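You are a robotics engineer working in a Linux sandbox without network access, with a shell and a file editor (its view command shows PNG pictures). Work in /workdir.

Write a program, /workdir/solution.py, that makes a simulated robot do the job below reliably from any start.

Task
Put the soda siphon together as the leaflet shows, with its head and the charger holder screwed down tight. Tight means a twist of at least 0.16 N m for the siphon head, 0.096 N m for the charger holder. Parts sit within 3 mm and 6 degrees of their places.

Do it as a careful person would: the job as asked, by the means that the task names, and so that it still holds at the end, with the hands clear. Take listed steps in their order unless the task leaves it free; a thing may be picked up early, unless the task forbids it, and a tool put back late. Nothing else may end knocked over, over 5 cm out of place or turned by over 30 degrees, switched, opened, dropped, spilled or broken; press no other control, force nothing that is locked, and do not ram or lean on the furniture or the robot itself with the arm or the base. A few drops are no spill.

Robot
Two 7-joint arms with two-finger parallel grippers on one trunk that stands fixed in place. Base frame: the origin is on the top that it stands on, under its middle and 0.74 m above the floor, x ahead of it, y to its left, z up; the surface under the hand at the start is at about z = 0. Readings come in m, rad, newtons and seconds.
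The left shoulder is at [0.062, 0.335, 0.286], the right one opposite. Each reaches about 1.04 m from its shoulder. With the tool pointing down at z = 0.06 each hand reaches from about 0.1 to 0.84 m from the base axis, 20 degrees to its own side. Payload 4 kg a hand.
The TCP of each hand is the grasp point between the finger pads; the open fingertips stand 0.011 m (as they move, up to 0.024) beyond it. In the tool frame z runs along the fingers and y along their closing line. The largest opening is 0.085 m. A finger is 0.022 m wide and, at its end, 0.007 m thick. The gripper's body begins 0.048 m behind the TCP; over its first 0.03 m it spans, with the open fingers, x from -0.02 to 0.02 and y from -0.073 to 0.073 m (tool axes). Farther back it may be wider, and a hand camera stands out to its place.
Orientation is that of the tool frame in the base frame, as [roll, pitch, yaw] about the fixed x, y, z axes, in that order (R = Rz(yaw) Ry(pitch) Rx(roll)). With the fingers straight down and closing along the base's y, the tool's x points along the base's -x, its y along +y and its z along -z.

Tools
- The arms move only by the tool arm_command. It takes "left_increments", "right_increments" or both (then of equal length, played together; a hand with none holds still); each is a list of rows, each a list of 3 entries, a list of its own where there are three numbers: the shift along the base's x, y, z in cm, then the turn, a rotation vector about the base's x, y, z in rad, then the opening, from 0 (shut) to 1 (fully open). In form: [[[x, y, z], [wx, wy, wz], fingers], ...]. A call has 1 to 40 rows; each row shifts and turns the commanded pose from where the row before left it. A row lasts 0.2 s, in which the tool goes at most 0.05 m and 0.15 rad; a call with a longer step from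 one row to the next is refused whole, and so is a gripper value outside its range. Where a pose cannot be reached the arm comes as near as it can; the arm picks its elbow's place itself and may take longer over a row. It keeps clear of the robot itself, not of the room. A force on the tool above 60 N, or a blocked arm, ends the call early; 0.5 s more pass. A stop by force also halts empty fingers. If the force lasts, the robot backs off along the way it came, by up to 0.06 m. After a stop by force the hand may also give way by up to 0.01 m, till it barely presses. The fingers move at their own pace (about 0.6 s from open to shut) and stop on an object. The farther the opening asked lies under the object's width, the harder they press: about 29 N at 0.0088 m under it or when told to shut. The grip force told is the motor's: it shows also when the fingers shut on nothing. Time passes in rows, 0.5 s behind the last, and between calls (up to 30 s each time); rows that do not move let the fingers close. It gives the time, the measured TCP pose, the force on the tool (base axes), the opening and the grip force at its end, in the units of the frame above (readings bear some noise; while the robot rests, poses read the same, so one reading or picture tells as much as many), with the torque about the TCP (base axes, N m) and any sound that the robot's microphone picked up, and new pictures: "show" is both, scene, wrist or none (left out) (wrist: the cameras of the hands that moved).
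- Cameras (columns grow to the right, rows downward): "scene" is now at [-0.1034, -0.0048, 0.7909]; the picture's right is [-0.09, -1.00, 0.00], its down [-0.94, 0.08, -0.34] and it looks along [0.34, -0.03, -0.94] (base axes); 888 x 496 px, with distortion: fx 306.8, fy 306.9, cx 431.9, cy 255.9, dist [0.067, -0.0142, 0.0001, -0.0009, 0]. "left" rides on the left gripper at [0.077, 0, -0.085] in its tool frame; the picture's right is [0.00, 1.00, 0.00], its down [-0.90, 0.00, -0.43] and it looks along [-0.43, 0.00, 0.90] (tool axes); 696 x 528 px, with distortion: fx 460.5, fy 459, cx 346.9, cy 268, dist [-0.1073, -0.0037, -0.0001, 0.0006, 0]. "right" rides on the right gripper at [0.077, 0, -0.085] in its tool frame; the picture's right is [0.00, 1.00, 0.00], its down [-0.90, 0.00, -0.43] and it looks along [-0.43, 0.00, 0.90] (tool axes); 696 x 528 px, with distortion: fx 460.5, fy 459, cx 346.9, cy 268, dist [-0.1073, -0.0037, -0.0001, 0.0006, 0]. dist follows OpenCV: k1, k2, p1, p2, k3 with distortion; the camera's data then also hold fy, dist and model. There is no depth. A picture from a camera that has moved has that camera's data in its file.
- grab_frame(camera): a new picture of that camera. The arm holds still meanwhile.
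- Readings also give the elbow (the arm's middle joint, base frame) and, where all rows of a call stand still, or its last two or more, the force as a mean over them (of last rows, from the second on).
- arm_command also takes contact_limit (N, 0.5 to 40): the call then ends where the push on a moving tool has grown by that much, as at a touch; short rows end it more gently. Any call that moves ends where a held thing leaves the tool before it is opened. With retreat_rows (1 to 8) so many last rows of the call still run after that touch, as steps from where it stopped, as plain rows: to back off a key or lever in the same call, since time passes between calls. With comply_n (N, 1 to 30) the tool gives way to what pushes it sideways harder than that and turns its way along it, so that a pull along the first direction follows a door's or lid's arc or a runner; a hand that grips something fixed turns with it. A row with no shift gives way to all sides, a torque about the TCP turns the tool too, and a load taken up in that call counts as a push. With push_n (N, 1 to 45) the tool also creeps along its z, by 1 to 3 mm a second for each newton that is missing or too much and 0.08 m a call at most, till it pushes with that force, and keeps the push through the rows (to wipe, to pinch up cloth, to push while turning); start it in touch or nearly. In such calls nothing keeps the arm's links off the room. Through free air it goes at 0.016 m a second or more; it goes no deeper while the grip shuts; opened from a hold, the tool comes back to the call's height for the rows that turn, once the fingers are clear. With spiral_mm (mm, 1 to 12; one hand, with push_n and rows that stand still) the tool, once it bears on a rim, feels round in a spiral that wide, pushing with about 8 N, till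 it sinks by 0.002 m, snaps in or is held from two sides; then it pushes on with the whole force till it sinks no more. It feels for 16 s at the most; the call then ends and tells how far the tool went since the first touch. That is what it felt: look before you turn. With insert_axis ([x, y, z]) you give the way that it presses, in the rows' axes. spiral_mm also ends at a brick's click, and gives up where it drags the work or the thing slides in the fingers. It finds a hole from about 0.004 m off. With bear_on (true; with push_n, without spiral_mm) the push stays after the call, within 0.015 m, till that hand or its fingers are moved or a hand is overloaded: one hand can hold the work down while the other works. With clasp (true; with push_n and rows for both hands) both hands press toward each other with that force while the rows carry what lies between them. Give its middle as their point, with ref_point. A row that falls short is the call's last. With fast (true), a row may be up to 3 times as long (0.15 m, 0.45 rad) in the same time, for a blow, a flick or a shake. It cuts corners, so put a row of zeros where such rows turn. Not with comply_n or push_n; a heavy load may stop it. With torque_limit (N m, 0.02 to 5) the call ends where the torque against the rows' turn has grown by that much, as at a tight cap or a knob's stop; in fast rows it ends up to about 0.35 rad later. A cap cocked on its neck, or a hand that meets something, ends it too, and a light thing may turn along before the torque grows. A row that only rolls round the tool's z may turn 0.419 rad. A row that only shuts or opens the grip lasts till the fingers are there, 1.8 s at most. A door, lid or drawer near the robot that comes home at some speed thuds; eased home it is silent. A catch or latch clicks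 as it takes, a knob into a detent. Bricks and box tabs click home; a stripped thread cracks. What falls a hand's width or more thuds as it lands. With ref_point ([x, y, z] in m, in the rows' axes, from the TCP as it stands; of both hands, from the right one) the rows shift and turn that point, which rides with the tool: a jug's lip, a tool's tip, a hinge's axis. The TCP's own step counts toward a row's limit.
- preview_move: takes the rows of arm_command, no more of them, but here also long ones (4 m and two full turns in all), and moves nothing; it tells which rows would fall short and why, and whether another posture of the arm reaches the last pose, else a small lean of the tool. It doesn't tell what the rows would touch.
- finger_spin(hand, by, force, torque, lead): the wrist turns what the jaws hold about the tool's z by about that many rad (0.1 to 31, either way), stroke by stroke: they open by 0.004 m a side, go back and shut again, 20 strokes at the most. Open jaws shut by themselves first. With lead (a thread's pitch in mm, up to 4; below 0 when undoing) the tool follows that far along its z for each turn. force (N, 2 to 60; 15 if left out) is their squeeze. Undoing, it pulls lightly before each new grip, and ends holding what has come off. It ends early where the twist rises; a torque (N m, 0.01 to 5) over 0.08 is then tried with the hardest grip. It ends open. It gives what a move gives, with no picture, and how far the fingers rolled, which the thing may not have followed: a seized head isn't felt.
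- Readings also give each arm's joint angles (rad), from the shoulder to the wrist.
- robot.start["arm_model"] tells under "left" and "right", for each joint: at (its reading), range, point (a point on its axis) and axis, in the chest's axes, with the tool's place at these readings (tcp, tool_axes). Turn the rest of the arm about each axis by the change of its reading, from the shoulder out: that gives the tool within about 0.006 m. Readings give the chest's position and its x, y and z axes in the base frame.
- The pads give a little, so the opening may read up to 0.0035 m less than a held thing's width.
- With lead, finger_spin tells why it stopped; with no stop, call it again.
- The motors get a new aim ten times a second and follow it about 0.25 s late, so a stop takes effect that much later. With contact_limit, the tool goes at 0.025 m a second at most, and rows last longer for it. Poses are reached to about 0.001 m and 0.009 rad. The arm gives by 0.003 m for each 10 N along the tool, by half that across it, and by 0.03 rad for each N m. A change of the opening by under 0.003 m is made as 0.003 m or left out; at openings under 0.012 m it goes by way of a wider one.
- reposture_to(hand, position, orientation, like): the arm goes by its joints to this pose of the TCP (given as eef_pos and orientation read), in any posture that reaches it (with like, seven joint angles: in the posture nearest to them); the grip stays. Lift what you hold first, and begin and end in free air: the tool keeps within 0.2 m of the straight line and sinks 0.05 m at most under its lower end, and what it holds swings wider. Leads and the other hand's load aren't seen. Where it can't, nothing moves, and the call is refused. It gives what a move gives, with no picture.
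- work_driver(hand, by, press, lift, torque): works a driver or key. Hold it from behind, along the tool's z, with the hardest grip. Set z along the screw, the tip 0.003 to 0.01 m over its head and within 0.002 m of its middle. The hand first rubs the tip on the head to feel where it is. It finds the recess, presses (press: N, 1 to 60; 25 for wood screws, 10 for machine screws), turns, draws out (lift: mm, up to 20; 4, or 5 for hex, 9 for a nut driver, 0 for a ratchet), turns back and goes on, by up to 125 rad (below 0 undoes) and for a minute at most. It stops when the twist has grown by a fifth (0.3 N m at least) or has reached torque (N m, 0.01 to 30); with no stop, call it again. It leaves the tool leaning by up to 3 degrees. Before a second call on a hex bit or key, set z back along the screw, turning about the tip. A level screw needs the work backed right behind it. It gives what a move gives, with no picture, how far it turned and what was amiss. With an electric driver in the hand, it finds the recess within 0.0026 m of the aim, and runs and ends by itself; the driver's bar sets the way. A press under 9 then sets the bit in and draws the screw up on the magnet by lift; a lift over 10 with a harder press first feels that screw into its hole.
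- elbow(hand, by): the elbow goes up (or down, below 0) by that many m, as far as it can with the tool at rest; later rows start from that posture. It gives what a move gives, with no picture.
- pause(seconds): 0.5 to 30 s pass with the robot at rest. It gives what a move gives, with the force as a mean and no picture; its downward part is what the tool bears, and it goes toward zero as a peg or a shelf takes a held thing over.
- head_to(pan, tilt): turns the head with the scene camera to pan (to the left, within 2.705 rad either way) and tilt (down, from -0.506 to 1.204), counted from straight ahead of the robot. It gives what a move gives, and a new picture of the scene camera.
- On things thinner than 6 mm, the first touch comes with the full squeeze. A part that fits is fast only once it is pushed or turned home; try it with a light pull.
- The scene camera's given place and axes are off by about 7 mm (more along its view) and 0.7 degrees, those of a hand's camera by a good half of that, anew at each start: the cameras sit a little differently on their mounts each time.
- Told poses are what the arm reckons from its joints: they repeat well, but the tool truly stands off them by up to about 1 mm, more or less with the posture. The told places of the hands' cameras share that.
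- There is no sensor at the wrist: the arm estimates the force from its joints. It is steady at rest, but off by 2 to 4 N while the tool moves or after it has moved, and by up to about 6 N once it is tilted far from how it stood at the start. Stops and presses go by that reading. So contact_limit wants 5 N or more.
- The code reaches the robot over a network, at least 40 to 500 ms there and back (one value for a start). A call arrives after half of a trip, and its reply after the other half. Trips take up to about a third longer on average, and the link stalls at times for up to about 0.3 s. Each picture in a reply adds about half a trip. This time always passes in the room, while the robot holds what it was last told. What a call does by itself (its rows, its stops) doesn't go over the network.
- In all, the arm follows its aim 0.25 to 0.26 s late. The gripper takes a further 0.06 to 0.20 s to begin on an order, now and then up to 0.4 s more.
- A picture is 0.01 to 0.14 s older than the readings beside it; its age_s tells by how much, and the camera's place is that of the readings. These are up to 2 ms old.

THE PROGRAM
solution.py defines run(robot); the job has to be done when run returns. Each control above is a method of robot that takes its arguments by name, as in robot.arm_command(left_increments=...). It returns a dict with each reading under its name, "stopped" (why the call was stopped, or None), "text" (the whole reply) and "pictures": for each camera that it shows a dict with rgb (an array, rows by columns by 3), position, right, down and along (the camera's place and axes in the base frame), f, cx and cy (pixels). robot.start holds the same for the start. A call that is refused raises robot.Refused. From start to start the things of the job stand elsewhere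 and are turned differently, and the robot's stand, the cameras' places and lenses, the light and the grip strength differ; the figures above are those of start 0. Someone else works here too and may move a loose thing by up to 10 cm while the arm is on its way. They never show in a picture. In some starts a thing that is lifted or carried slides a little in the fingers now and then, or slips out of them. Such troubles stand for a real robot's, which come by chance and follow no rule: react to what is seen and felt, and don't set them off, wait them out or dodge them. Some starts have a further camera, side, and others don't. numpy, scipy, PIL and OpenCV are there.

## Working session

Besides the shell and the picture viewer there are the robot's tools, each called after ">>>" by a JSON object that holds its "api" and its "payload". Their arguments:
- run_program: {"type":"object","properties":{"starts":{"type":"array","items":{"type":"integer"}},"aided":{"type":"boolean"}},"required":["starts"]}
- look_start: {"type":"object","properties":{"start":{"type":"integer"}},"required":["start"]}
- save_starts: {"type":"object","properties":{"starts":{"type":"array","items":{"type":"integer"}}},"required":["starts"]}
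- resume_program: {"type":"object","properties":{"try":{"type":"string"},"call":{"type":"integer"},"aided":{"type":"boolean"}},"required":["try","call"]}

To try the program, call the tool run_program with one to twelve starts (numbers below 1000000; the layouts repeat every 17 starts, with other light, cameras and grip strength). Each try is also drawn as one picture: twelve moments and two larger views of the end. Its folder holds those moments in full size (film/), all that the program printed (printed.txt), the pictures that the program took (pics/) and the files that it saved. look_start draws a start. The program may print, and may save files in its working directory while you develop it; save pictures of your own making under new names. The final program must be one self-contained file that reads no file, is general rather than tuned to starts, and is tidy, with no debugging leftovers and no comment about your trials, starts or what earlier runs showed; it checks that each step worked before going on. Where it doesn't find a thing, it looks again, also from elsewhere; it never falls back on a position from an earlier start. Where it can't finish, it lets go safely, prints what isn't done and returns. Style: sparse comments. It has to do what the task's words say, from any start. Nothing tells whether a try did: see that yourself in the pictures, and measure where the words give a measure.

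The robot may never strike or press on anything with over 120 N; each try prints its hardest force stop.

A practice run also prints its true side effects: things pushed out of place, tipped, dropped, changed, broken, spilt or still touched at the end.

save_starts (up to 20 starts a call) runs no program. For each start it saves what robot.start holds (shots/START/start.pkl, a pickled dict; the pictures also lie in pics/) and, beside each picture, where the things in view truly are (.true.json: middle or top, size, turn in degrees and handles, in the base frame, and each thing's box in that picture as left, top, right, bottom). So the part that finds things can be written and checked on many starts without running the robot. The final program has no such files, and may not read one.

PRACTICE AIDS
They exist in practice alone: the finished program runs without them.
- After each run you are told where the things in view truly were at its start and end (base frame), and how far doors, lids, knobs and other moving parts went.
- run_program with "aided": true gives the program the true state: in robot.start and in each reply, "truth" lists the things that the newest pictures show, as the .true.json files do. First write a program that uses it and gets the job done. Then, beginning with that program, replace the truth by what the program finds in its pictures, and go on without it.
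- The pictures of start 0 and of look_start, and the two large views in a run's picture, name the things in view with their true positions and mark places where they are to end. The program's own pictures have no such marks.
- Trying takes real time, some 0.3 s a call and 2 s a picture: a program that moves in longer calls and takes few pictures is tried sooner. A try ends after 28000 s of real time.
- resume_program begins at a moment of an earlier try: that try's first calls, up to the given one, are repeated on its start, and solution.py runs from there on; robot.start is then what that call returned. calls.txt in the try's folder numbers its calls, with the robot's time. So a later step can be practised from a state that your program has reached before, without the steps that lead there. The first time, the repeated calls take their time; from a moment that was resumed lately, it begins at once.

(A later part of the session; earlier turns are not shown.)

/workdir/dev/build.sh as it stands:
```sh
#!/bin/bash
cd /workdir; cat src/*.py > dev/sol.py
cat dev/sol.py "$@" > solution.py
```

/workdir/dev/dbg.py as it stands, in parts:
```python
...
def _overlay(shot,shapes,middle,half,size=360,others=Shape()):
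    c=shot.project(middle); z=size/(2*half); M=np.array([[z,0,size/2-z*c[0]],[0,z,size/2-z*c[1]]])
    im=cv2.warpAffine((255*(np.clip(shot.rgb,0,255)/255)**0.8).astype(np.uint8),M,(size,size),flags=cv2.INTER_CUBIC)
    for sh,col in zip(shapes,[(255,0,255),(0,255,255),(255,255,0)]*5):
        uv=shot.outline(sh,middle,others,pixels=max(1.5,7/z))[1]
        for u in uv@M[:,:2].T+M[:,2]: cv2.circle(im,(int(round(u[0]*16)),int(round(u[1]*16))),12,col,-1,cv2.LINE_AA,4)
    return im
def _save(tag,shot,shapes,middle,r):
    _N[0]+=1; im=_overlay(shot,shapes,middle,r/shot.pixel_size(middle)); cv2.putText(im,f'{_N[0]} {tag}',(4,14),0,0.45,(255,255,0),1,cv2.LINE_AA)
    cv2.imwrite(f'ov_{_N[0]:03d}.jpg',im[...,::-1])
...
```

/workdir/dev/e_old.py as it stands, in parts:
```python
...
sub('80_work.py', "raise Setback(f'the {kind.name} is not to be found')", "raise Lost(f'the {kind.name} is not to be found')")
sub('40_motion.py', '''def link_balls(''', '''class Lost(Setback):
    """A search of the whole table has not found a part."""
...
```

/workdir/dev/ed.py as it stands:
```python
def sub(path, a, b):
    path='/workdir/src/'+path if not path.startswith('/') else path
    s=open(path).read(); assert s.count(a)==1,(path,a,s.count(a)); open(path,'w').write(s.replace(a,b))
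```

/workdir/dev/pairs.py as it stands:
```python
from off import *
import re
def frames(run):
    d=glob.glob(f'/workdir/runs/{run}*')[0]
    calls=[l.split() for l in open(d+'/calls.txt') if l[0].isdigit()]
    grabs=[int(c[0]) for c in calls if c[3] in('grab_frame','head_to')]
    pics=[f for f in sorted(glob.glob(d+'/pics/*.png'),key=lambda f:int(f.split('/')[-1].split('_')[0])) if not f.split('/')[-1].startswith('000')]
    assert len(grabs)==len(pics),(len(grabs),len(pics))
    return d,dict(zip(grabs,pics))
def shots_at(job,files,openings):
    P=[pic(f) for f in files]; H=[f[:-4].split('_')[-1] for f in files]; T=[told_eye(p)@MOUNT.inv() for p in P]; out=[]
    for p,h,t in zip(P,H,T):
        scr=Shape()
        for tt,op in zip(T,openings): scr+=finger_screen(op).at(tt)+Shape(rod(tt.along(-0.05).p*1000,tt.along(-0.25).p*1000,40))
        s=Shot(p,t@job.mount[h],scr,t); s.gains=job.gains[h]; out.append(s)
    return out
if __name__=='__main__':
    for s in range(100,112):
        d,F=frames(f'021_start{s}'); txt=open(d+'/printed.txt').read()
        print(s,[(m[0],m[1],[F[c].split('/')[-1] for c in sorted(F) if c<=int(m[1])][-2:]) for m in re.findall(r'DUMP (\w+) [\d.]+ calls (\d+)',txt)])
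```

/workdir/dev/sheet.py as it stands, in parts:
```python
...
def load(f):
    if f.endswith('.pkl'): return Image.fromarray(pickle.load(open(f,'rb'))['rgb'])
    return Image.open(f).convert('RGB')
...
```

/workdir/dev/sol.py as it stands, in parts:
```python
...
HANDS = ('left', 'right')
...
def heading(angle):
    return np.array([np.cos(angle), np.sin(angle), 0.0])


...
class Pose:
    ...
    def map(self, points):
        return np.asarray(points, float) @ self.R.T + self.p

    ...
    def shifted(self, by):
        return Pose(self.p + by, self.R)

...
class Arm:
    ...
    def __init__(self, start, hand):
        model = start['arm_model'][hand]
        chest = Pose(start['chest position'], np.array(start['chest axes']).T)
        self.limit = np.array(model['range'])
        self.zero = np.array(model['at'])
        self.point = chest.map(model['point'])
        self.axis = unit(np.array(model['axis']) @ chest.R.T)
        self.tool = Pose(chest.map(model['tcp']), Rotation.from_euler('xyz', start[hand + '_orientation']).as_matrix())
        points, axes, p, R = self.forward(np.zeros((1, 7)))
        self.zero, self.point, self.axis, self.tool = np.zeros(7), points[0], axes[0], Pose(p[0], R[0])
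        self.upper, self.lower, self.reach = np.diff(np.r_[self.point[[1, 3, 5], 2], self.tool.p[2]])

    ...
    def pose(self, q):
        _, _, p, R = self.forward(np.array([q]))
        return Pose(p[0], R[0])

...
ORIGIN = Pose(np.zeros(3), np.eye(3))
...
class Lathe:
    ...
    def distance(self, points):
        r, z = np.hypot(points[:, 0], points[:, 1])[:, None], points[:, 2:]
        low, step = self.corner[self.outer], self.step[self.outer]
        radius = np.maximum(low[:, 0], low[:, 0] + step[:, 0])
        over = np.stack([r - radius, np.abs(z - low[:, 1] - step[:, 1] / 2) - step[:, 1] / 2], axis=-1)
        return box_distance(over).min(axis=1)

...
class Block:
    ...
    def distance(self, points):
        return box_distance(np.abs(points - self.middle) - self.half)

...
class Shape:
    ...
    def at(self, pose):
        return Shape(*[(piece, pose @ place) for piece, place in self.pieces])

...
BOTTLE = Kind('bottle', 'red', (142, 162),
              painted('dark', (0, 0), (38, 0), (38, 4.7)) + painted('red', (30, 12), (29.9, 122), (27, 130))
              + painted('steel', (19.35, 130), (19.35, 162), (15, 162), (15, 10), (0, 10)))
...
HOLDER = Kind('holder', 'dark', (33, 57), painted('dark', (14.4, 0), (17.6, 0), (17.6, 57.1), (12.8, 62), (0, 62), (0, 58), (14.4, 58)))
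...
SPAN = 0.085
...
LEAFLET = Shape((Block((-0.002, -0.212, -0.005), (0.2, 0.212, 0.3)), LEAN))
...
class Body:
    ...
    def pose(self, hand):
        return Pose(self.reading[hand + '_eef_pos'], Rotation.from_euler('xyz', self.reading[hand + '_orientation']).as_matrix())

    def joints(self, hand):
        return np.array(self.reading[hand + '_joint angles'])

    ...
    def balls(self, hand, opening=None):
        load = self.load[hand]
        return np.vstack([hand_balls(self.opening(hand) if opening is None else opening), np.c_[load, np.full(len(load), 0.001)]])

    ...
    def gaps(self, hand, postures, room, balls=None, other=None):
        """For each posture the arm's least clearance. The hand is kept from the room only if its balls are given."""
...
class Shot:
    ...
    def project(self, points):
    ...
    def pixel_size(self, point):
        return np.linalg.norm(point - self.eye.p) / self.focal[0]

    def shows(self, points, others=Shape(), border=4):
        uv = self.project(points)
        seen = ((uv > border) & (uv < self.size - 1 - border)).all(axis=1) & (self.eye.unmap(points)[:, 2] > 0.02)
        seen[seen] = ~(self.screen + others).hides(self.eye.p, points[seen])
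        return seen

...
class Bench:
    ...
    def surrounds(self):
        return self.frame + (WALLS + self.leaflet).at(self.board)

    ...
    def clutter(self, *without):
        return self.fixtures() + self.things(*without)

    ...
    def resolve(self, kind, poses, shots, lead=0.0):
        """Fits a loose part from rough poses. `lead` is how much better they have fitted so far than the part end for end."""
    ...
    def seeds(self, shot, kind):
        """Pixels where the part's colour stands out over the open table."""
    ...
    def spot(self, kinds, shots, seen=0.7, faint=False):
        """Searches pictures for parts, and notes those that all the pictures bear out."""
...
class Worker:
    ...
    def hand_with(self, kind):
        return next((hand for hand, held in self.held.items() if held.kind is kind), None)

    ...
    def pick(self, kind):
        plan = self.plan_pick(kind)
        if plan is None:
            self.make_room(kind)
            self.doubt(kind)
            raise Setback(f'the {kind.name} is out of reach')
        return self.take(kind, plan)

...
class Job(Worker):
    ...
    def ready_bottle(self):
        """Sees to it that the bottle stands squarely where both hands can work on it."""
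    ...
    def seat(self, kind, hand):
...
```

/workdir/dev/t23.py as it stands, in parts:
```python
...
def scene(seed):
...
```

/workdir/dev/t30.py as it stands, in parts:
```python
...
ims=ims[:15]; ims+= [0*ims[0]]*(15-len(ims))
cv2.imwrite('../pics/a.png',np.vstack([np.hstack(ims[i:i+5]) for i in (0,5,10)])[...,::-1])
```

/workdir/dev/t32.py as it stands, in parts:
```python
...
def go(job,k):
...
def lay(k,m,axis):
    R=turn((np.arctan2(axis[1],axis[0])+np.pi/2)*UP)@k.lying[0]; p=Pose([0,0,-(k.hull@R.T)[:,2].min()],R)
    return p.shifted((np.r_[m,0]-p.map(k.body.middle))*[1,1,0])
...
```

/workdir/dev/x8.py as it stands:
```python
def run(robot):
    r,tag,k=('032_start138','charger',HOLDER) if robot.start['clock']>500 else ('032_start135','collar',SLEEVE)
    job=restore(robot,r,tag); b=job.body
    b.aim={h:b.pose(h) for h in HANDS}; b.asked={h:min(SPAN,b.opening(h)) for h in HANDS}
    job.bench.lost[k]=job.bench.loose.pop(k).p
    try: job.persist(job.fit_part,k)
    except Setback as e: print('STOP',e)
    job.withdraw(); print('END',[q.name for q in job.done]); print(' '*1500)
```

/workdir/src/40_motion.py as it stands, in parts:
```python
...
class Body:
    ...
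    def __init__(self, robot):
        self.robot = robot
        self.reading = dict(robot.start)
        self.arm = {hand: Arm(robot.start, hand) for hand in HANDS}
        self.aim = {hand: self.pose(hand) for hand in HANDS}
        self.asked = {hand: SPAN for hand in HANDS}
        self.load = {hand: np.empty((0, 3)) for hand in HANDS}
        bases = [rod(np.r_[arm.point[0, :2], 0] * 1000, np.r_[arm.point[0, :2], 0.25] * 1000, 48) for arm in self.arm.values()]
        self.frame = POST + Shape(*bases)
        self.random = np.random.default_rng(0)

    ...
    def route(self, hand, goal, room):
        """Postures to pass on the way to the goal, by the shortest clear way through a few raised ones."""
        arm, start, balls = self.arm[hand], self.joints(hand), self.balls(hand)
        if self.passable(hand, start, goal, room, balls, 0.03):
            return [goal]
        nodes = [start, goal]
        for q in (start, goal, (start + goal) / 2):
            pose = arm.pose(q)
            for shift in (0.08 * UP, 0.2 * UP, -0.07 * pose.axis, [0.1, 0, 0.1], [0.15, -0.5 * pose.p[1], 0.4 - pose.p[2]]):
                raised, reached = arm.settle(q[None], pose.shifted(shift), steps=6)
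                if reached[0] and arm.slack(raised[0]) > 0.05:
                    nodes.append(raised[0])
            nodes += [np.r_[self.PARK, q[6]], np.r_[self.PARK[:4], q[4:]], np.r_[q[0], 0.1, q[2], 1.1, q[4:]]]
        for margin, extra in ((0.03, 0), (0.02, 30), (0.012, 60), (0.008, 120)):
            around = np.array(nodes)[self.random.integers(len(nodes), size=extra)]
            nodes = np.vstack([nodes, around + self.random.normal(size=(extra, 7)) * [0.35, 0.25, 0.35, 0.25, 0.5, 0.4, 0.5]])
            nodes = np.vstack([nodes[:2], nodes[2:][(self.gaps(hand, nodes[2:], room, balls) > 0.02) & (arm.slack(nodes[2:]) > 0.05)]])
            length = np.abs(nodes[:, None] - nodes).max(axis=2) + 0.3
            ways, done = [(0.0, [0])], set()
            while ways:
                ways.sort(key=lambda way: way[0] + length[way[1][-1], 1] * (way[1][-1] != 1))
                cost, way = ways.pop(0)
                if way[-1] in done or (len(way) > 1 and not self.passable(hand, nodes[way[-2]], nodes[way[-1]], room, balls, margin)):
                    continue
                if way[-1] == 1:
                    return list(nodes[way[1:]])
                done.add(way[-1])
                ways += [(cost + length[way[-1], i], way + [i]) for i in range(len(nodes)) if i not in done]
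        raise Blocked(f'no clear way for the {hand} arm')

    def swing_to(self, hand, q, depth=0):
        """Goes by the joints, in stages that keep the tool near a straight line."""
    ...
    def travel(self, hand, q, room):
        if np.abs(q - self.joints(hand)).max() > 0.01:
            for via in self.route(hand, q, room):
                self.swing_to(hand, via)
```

```bash
cd /workdir; uniq -c runs/033_start138/printed.txt | cut -c1-190 | head -50
```

```text
     28    spot ['holder?']
      1    spot [('holder', [0.242, 0.339, 0.024], -0.28)]
      1   reach holder left lean 60.0 spare 0.02 cost 3.0 t 912.8
      1    spot ['holder?']
      1 SETBACK Setback the holder is not where it was t 919.1 calls 97 ['pick', 'take', 'g', 'reach', 'look_at', 'forget']
     27    spot ['holder?']
      1    spot [('holder', [0.227, 0.352, 0.019], 0.04)]
      1   reach holder left lean 45.0 spare 0.02 cost 3.0 t 1081.0
      1    spot ['holder?']
      1 SETBACK Setback the holder is not where it was t 1089.6 calls 183 ['pick', 'take', 'g', 'reach', 'look_at', 'forget']
     27    spot ['holder?']
      1    spot [('holder', [0.226, 0.352, 0.019], 0.04)]
      1   reach holder right lean 45.0 spare 0.02 cost 3.1 t 1245.9
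      1    spot ['holder?']
      1 SETBACK Setback the holder is not where it was t 1257.3 calls 271 ['pick', 'take', 'g', 'reach', 'look_at', 'forget']
     25    spot ['holder?']
      1    spot [('holder', [0.366, 0.495, 0.018], 0.02)]
      1   reach holder left lean -75.0 spare 0.02 cost 9.3 t 1408.7
      1    spot ['holder?']
      1 SETBACK Setback the holder is not where it was t 1414.1 calls 353 ['pick', 'take', 'g', 'reach', 'look_at', 'forget']
     30    spot ['holder?']
      1    spot [('holder', [0.242, 0.339, 0.026], -0.37)]
      1   reach holder left lean 60.0 spare 0.02 cost 4.8 t 1614.0
      1    spot ['holder?']
      1 SETBACK Setback the holder is not where it was t 1620.3 calls 453 ['pick', 'take', 'g', 'reach', 'look_at', 'forget']
     25    spot ['holder?']
      1    spot [('holder', [0.366, 0.495, 0.018], 0.02)]
      1   reach holder left lean 75.0 spare 0.02 cost 9.4 t 1772.5
      1    spot ['holder?']
      1 SETBACK Setback the holder is not where it was t 1781.8 calls 534 ['pick', 'take', 'g', 'reach', 'look_at', 'forget']
     49    spot ['holder?']
      1    spot [('holder', [0.23, 0.499, 0.018], -0.01)]
      1   reach holder left lean 75.0 spare 0.009 cost 10.6 t 2101.8
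      1    spot ['holder?']
      1 SETBACK Setback the holder is not where it was t 2106.4 calls 692 ['pick', 'take', 'g', 'reach', 'look_at', 'forget']
     49    spot ['holder?']
      1    spot [('holder', [0.231, 0.482, 0.019], 0.04)]
      1   reach holder left lean 60.0 spare 0.009 cost 5.8 t 2380.7
      1    spot ['holder?']
      1 SETBACK Setback the holder is not where it was t 2393.8 calls 836 ['pick', 'take', 'g', 'reach', 'look_at', 'forget']
     69    spot ['holder?']
      1 SETBACK Setback the holder is not to be found t 2773.3 calls 1046 ['find']
     49    spot ['holder?']
      1    spot [('holder', [0.23, 0.482, 0.018], -0.01)]
      1   reach holder left lean -75.0 spare 0.009 cost 10.1 t 3050.5
      1    spot ['holder?']
      1 SETBACK Setback the holder is not where it was t 3055.7 calls 1203 ['pick', 'take', 'g', 'reach', 'look_at', 'forget']
     49    spot ['holder?']
      1    spot [('holder', [0.23, 0.482, 0.018], -0.01)]
      1   reach holder right lean 75.0 spare 0.009 cost 11.5 t 3319.7
```

View /workdir/runs/033_start138/film.png

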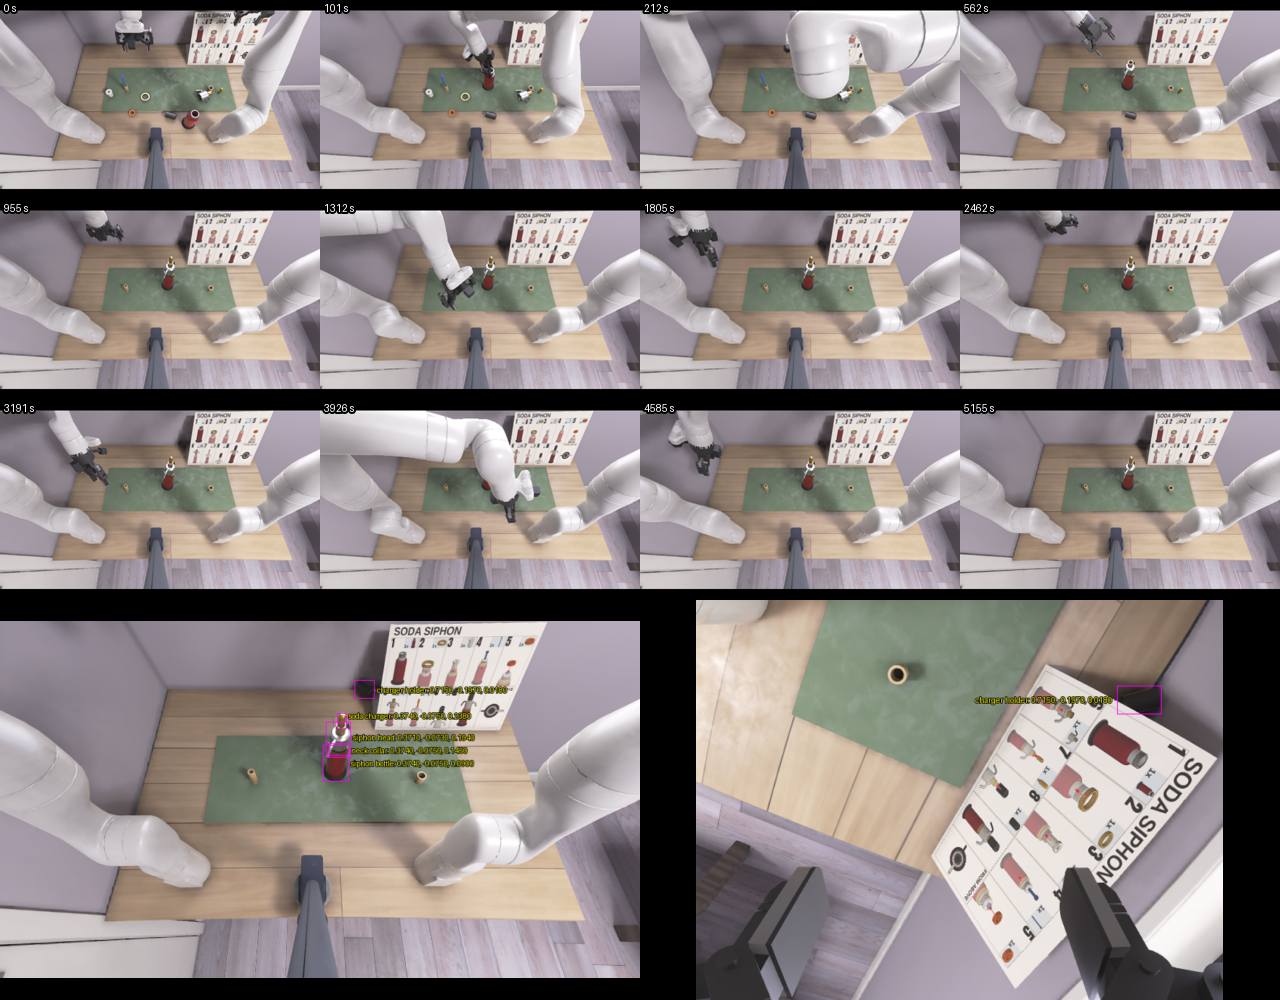

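```bash
cd /workdir/dev; cat > t34.py <<'EOF'
from pairs import *
exec(open('dbg.py').read().split('def _save')[0])
job=load('032_start138','charger'); B=job.bench; B.loose.pop(HOLDER)
B.leaflet=LEAFLET.at(ORIGIN.shifted([0.179,-0.355,0]))
fs=[f for f in sorted(glob.glob('../runs/033_start138/pics/*.png'),key=lambda f:int(f.split('/')[-1].split('_')[0])) if 'scene' not in f]
print(len(fs),fs[:3])
m=np.array([0.715,-0.197,0.018]); ims=[]; eyes=[]
for i,f in enumerate(fs[:420]):
    d=json.load(open(f[:-4]+'.json'))
    if any(np.linalg.norm(np.array(d['position'])-e)<0.01 for e in eyes): continue
    eyes.append(np.array(d['position']))
    s=shots_at(job,[f],[SPAN])[0]
    if s.shows(m[None],B.clutter(HOLDER),border=20)[0] and len(ims)<15:
        out=[]
        for a in ((0.7,False),(0.45,False),(0.7,True)):
            B.spot([HOLDER],[s],*a); p=B.loose.pop(HOLDER,None); out.append(p and p.map(HOLDER.body.middle))
        print(i,f.split('/')[-1],s.eye.p,out)
        im=_overlay(s,[],m,0.09/s.pixel_size(m),300); cv2.putText(im,f'{i} {s.eye.p.round(2)}',(4,14),0,0.45,(255,255,0),1); ims.append(im)
ims+= [0*ims[0]]*(15-len(ims))
cv2.imwrite('../pics/a.png',np.vstack([np.hstack(ims[i:i+5]) for i in (0,5,10)])[...,::-1])
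EOF
python3 t34.py
```

```text
751 ['../runs/033_start138/pics/450_left.png', '../runs/033_start138/pics/454_right.png', '../runs/033_start138/pics/457_right.png']
1 454_right.png [ 0.265 -0.2    0.427] [None, None, None]
11 487_right.png [ 0.512 -0.178  0.403] [None, None, None]
16 504_left.png [0.575 0.078 0.378] [None, None, None]
17 507_right.png [ 0.563 -0.183  0.387] [None, None, None]
128 856_right.png [ 0.578 -0.043  0.386] [None, None, None]
164 968_right.png [ 0.575 -0.245  0.384] [None, None, None]
210 1114_left.png [0.565 0.213 0.327] [None, None, None]
214 1126_right.png [ 0.485 -0.062  0.334] [None, None, None]
216 1132_right.png [ 0.398 -0.178  0.332] [None, None, None]
261 1260_left.png [0.484 0.13  0.328] [None, None, None]
265 1272_right.png [ 0.45  -0.175  0.333] [None, None, None]
338 1498_right.png [ 0.408 -0.118  0.386] [None, None, None]
381 1630_right.png [0.451 0.026 0.334] [None, None, None]
383 1637_right.png [0.197 0.021 0.331] [None, None, None]
```

View /workdir/pics/a.png

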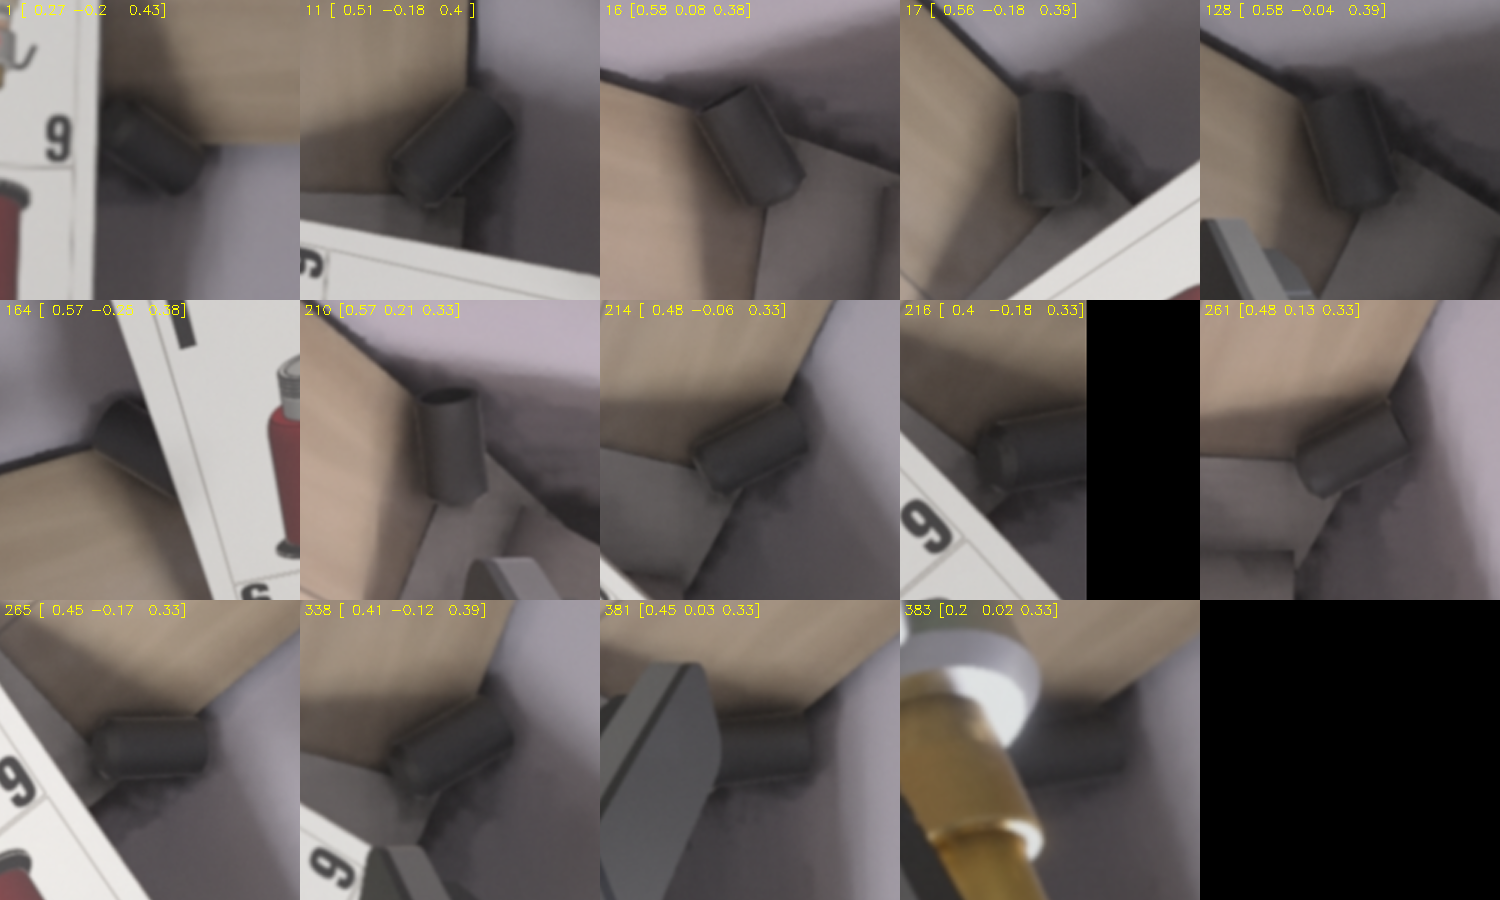

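```bash
cd /workdir/dev; cat > t35.py <<'EOF'
from t32 import *
from pairs import shots_at
job=load('032_start138','charger'); B=job.bench; B.loose.pop(HOLDER)
B.leaflet=LEAFLET.at(ORIGIN.shifted([0.179,-0.355,0]))
for n in ('487_right','504_left','507_right','856_right','1114_left','1126_right','1260_left'):
    s=shots_at(job,[f'../runs/033_start138/pics/{n}.png'],[SPAN])[0]
    fs=[B.resolve(HOLDER,[lay(HOLDER,(0.715,-0.197),heading(a)[:2])],[s]) for a in (-0.8,0.8)]; f=max(fs,key=lambda f:f.merit)
    uv=s.project(f.pose.map(HOLDER.body.middle)); sd=B.seeds(s,HOLDER)
    print(n,f.pose.map(HOLDER.body.middle),f.pose.axis,f'sup {f.support:.2f} col {f.colour:.2f} seen {f.seen:.2f}',B.surrounds().distance(f.pose.map(HOLDER.hull)).min().round(4),'seed dist',np.linalg.norm(sd-uv,axis=1).round())
B.loose[HOLDER]=f.pose
print(go(job,HOLDER))
EOF
python3 t35.py
```

```text
487_right [ 0.715 -0.197  0.018] [-0.713 -0.701  0.007] sup 0.26 col 1.00 seen 0.86 -0.0053 seed dist [ 13. 113.  31.  40. 155.]
504_left [ 0.716 -0.197  0.019] [-0.713 -0.7    0.039] sup 0.45 col 1.00 seen 0.92 -0.005 seed dist [ 17.  35.  61. 545. 591.]
507_right [ 0.714 -0.196  0.018] [-0.759 -0.65   0.016] sup 0.29 col 1.00 seen 0.87 -0.0037 seed dist [ 10. 120.  35.  48. 267.]
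856_right [ 0.714 -0.197  0.018] [-0.725 -0.689  0.023] sup 0.23 col 1.00 seen 0.94 -0.0047 seed dist [ 36.  18. 604.  28.  79.]
1114_left [ 0.717 -0.198  0.017] [-0.727 -0.687  0.   ] sup 0.45 col 1.00 seen 0.85 -0.0065 seed dist [ 13. 431. 380. 126. 327.]
1126_right [ 0.714 -0.197  0.018] [-0.68  -0.734 -0.005] sup 0.21 col 1.00 seen 0.89 -0.0057 seed dist [ 11. 156.  47.  60. 292.]
1260_left [ 0.715 -0.196  0.018] [-0.694 -0.72   0.002] sup 0.37 col 1.00 seen 0.92 -0.0042 seed dist [ 12.  49. 468.  62. 418.]
('holder', False, 'the holder is out of reach the holder is out of reach the holder is out of reach the holder is out of reach the holder is out of reach', 4)
```

```bash
cd /workdir; dev/build.sh; python3 -c "import solution"; python3 dev/unused.py; cp -r src src_v8; wc solution.py; grep -n "print\|open(\|pickle\|truth" solution.py; cd dev; timeout 560 python3 t25.py holder sleeve charger | tail -12 | cut -c1-250
```

```text
unused ['run']
outline {'eye'}
attrs []
undefined set()
long [(392, 136), (401, 136), (1089, 139), (1209, 139), (1337, 144), (1488, 137), (1544, 143), (1737, 139), (1762, 144), (2008, 136), (2026, 136)]
  2189  13302 113566 solution.py
2186:        print(f'Stopped: {trouble}.')
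2189:    print(f'Not done: {", ".join(left)}.' if left else 'The siphon is put together, with head and charger holder tight.')
132 holder True holdG35r no clear way for the right arm holdG35r no clear way for the right arm 73
225 sleeve False sleeP-90r no clear way for the right arm sleeP-90r no clear way for the right arm no clear way for the right arm no clear way for the right arm no clear way for the right arm no clear way for the righ 81
238 charger True bottM45r put the charger is out of reach bottM45r put charG75r put charG60l 8
247 charger False the charger is out of reach the charger is out of reach the charger is out of reach the charger is out of reach the charger is out of reach the charger is out of reach 5
256 charger False the charger is out of reach the charger is out of reach the charger is out of reach the charger is out of reach the charger is out of reach the charger is out of reach 6
265 charger True holdG60r put the charger is out of reach charG45r 12
324 sleeve True sleeG-75r put sleeG0l no clear way for the right arm sleeG0l 12
328 charger False the charger is out of reach the charger is out of reach the charger is out of reach the charger is out of reach the charger is out of reach the charger is out of reach 6
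Counter({('holder', True): 80, ('sleeve', True): 39, ('charger', True): 37, ('charger', False): 3, ('sleeve', False): 1}) Counter({3: 87, 1: 65, 36: 3, 16: 1, 44: 1, 13: 1, 9: 1, 11: 1}) 81
```

```bash
cd /workdir/dev; cat > t36.py <<'EOF'
from t23 import *
import traceback
class Done(Exception): pass
seed=int(sys.argv[1]); job,k,hit,run=scene(seed); B=job.bench; b=job.body
print(run,k.name,B.loose[k].map(k.body.middle),B.loose[k].axis,'board',B.board.p,'bottle',B.loose[BOTTLE].p)
job.doubt=lambda kind:None; job.holding_shot=lambda h:None
def ins(*a): raise Done
job.insert=ins
rt=b.route
def route(hand,goal,room):
    try: return rt(hand,goal,room)
    except Blocked:
        q=b.joints(hand); print('blocked',hand,'at',b.pose(hand).p,b.pose(hand).axis,'goal',b.arm[hand].pose(goal).p,b.arm[hand].pose(goal).axis,'gaps',b.gaps(hand,np.array([q,goal]),room,b.balls(hand)),'q',q,goal,[f.name for f in traceback.extract_stack()][1:]); raise
b.route=route
for i in range(3):
    try: job.ready_bottle(); job.seat(k,job.hand_with(k) or job.pick(k))
    except Done: print('ok'); break
    except Setback as e: print(e,[f.name for f in traceback.extract_tb(e.__traceback__)][1:])
EOF
python3 t36.py 225 & python3 t36.py 132 > /tmp/o132; wait; cat /tmp/o132
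```

```text
028_start137 sleeve [0.195 0.067 0.026] [-0.556 -0.823  0.113] board [ 0.308 -0.077 -0.   ] bottle [0.235 0.03  0.008]
blocked right at [ 0.408 -0.329  0.509] [ 0.041  0.001 -0.999] goal [0.106 0.136 0.09 ] [ 0.686 -0.532 -0.497] gaps [0.082 0.019] q [0.    0.1   0.    1.1   0.    1.9   2.393] [-0.993 -1.421 -2.073  0.944 -0.191  1.745 -1.907] ['pick', 'take', 'reach', 'go', 'travel', 'route']
no clear way for the right arm ['pick', 'take', 'reach', 'go', 'travel', 'route', 'route']
blocked right at [0.154 0.098 0.13 ] [ 0.686 -0.532 -0.497] goal [ 0.371 -0.122  0.164] [ 0.    -0.113 -0.994] gaps [0.01  0.082] q [-0.955 -1.318 -2.023  1.202 -0.137  1.581 -1.806] [-1.997 -0.469 -2.392  1.884 -0.257  0.97  -0.291] ['seat', 'put_down', 'carry', 'swing_load', 'go', 'travel', 'route']
no clear way for the right arm ['seat', 'put_down', 'carry', 'swing_load', 'go', 'travel', 'route', 'route']
blocked right at [0.154 0.098 0.13 ] [ 0.686 -0.532 -0.497] goal [ 0.371 -0.122  0.164] [ 0.    -0.113 -0.994] gaps [0.01  0.082] q [-0.955 -1.318 -2.023  1.202 -0.137  1.581 -1.806] [-1.997 -0.469 -2.392  1.884 -0.257  0.97  -0.291] ['seat', 'put_down', 'carry', 'swing_load', 'go', 'travel', 'route']
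no clear way for the right arm ['seat', 'put_down', 'carry', 'swing_load', 'go', 'travel', 'route', 'route']
028_start136 holder [0.172 0.036 0.026] [-0.635  0.772  0.   ] board [ 0.308  0.022 -0.   ] bottle [0.239 0.036 0.009]
blocked right at [ 0.408 -0.329  0.509] [ 0.042  0.    -0.999] goal [0.12  0.083 0.134] [ 0.635 -0.538 -0.554] gaps [0.082 0.022] q [0.    0.1   0.    1.1   0.    1.9   2.314] [-0.902 -1.274 -2.01   1.245 -0.195  1.614 -2.276] ['pick', 'take', 'reach', 'go', 'travel', 'route']
no clear way for the right arm ['pick', 'take', 'reach', 'go', 'travel', 'route', 'route']
blocked right at [0.126 0.077 0.134] [ 0.635 -0.538 -0.554] goal [0.243 0.026 0.366] [-0.218  0.53  -0.819] gaps [0.029 0.035] q [-0.898 -1.271 -2.005  1.276 -0.194  1.589 -2.266] [-1.29  -0.239 -1.636  1.793 -0.858  1.438 -1.355] ['seat', 'bring', 'swing_load', 'go', 'travel', 'route']
no clear way for the right arm ['seat', 'bring', 'swing_load', 'go', 'travel', 'route', 'route']
ok
```

```bash
cd /workdir; cat > /tmp/e.py <<'EOF'
from ed import sub
sub('40_motion.py',"""        self.load = {hand: np.empty((0, 3)) for hand in HANDS}
""","""        self.load = {hand: np.empty((0, 3)) for hand in HANDS}
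        self.trail = {hand: [] for hand in HANDS}
""")
sub('40_motion.py',"""by the shortest clear way through a few raised ones.\"\"\"""","""by the shortest clear way through raised ones and those it came by.\"\"\"""")
sub('40_motion.py',"        nodes = [start, goal]\n","        nodes = [start, goal, *self.trail[hand]]\n")
sub('40_motion.py',"""            for via in self.route(hand, q, room):
                self.swing_to(hand, via)""","""            self.trail[hand] = self.route(hand, q, room)
            for via in self.trail[hand]:
                self.swing_to(hand, via)""")
EOF
PYTHONPATH=dev python3 /tmp/e.py; dev/build.sh; cd dev; python3 t36.py 225 | cut -c1-260 & python3 t36.py 132 > /tmp/o132; wait; cut -c1-260 /tmp/o132
```

```text
028_start137 sleeve [0.195 0.067 0.026] [-0.556 -0.823  0.113] board [ 0.308 -0.077 -0.   ] bottle [0.235 0.03  0.008]
blocked right at [ 0.408 -0.329  0.509] [ 0.041  0.001 -0.999] goal [0.106 0.136 0.09 ] [ 0.686 -0.532 -0.497] gaps [0.082 0.019] q [0.    0.1   0.    1.1   0.    1.9   2.393] [-0.993 -1.421 -2.073  0.944 -0.191  1.745 -1.907] ['pick', 'take', 'reach', 'go', '
no clear way for the right arm ['pick', 'take', 'reach', 'go', 'travel', 'route', 'route']
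the sleeve needs another grip ['seat']
ok
028_start136 holder [0.172 0.036 0.026] [-0.635  0.772  0.   ] board [ 0.308  0.022 -0.   ] bottle [0.239 0.036 0.009]
blocked right at [ 0.408 -0.329  0.509] [ 0.042  0.    -0.999] goal [0.12  0.083 0.134] [ 0.635 -0.538 -0.554] gaps [0.082 0.022] q [0.    0.1   0.    1.1   0.    1.9   2.314] [-0.902 -1.274 -2.01   1.245 -0.195  1.614 -2.276] ['pick', 'take', 'reach', 'go', '
no clear way for the right arm ['pick', 'take', 'reach', 'go', 'travel', 'route', 'route']
ok
```

```bash
cd /workdir/dev; timeout 570 python3 t25.py tube head collar seal | tail -8 | cut -c1-250
```

```text
83 tube True tubeM75r put tubeM105r no clear way for the right arm no clear way for the right arm no clear way for the right arm put tubeM105r tubeG0l 107
151 collar True bottG0l put the collar is out of reach collG25l 5
272 tube True bottM45l put the tube is out of reach tubeM90l tubeG0r 11
341 seal True headG60r put the seal is out of reach sealG12r 15
Counter({('tube', True): 80, ('head', True): 40, ('collar', True): 40, ('seal', True): 40}) Counter({1: 111, 2: 68, 4: 10, 3: 7, 9: 2, 27: 1, 10: 1}) 107
/workdir/dev/sol.py:1405: UserWarning: Gimbal lock detected. Setting third angle to zero since it is not possible to uniquely determine all angles.
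  self.body.travel(plan.hand, plan.posture, self.bench.room())
/workdir/dev/sol.py:499: UserWarning: Gimbal lock detected. Setting third angle to zero since it is not possible to uniquely determine all angles.
  reply = getattr(self.robot, name)(**arguments)
/workdir/dev/sol.py:1405: UserWarning: Gimbal lock detected. Setting third angle to zero since it is not possible to uniquely determine all angles.
  self.body.travel(plan.hand, plan.posture, self.bench.room())
/workdir/dev/sol.py:499: UserWarning: Gimbal lock detected. Setting third angle to zero since it is not possible to uniquely determine all angles.
  reply = getattr(self.robot, name)(**arguments)
/workdir/dev/sol.py:1386: UserWarning: Gimbal lock detected. Setting third angle to zero since it is not possible to uniquely determine all angles.
  body.travel(hand, body.parked(hand), room)
/workdir/dev/sol.py:1386: UserWarning: Gimbal lock detected. Setting third angle to zero since it is not possible to uniquely determine all angles.
  body.travel(hand, body.parked(hand), room)
/workdir/dev/sol.py:665: UserWarning: Gimbal lock detected. Setting third angle to zero since it is not possible to uniquely determine all angles.
  self.swing_to(hand, via)
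/workdir/dev/sol.py:665: UserWarning: Gimbal lock detected. Setting third angle to zero since it is not possible to uniquely determine all angles.
  self.swing_to(hand, via)
```

```bash
cd /workdir; dev/build.sh; python3 -c "import solution"; python3 dev/unused.py | head -4; rm -rf src_v8; cp -r src src_v8; cp solution.py dev/final_v8.py; md5sum solution.py
```

```text
unused ['run']
outline {'eye'}
attrs []
undefined set()
67ba43db113eef1d40d9cdfeeaae71a7  solution.py
```

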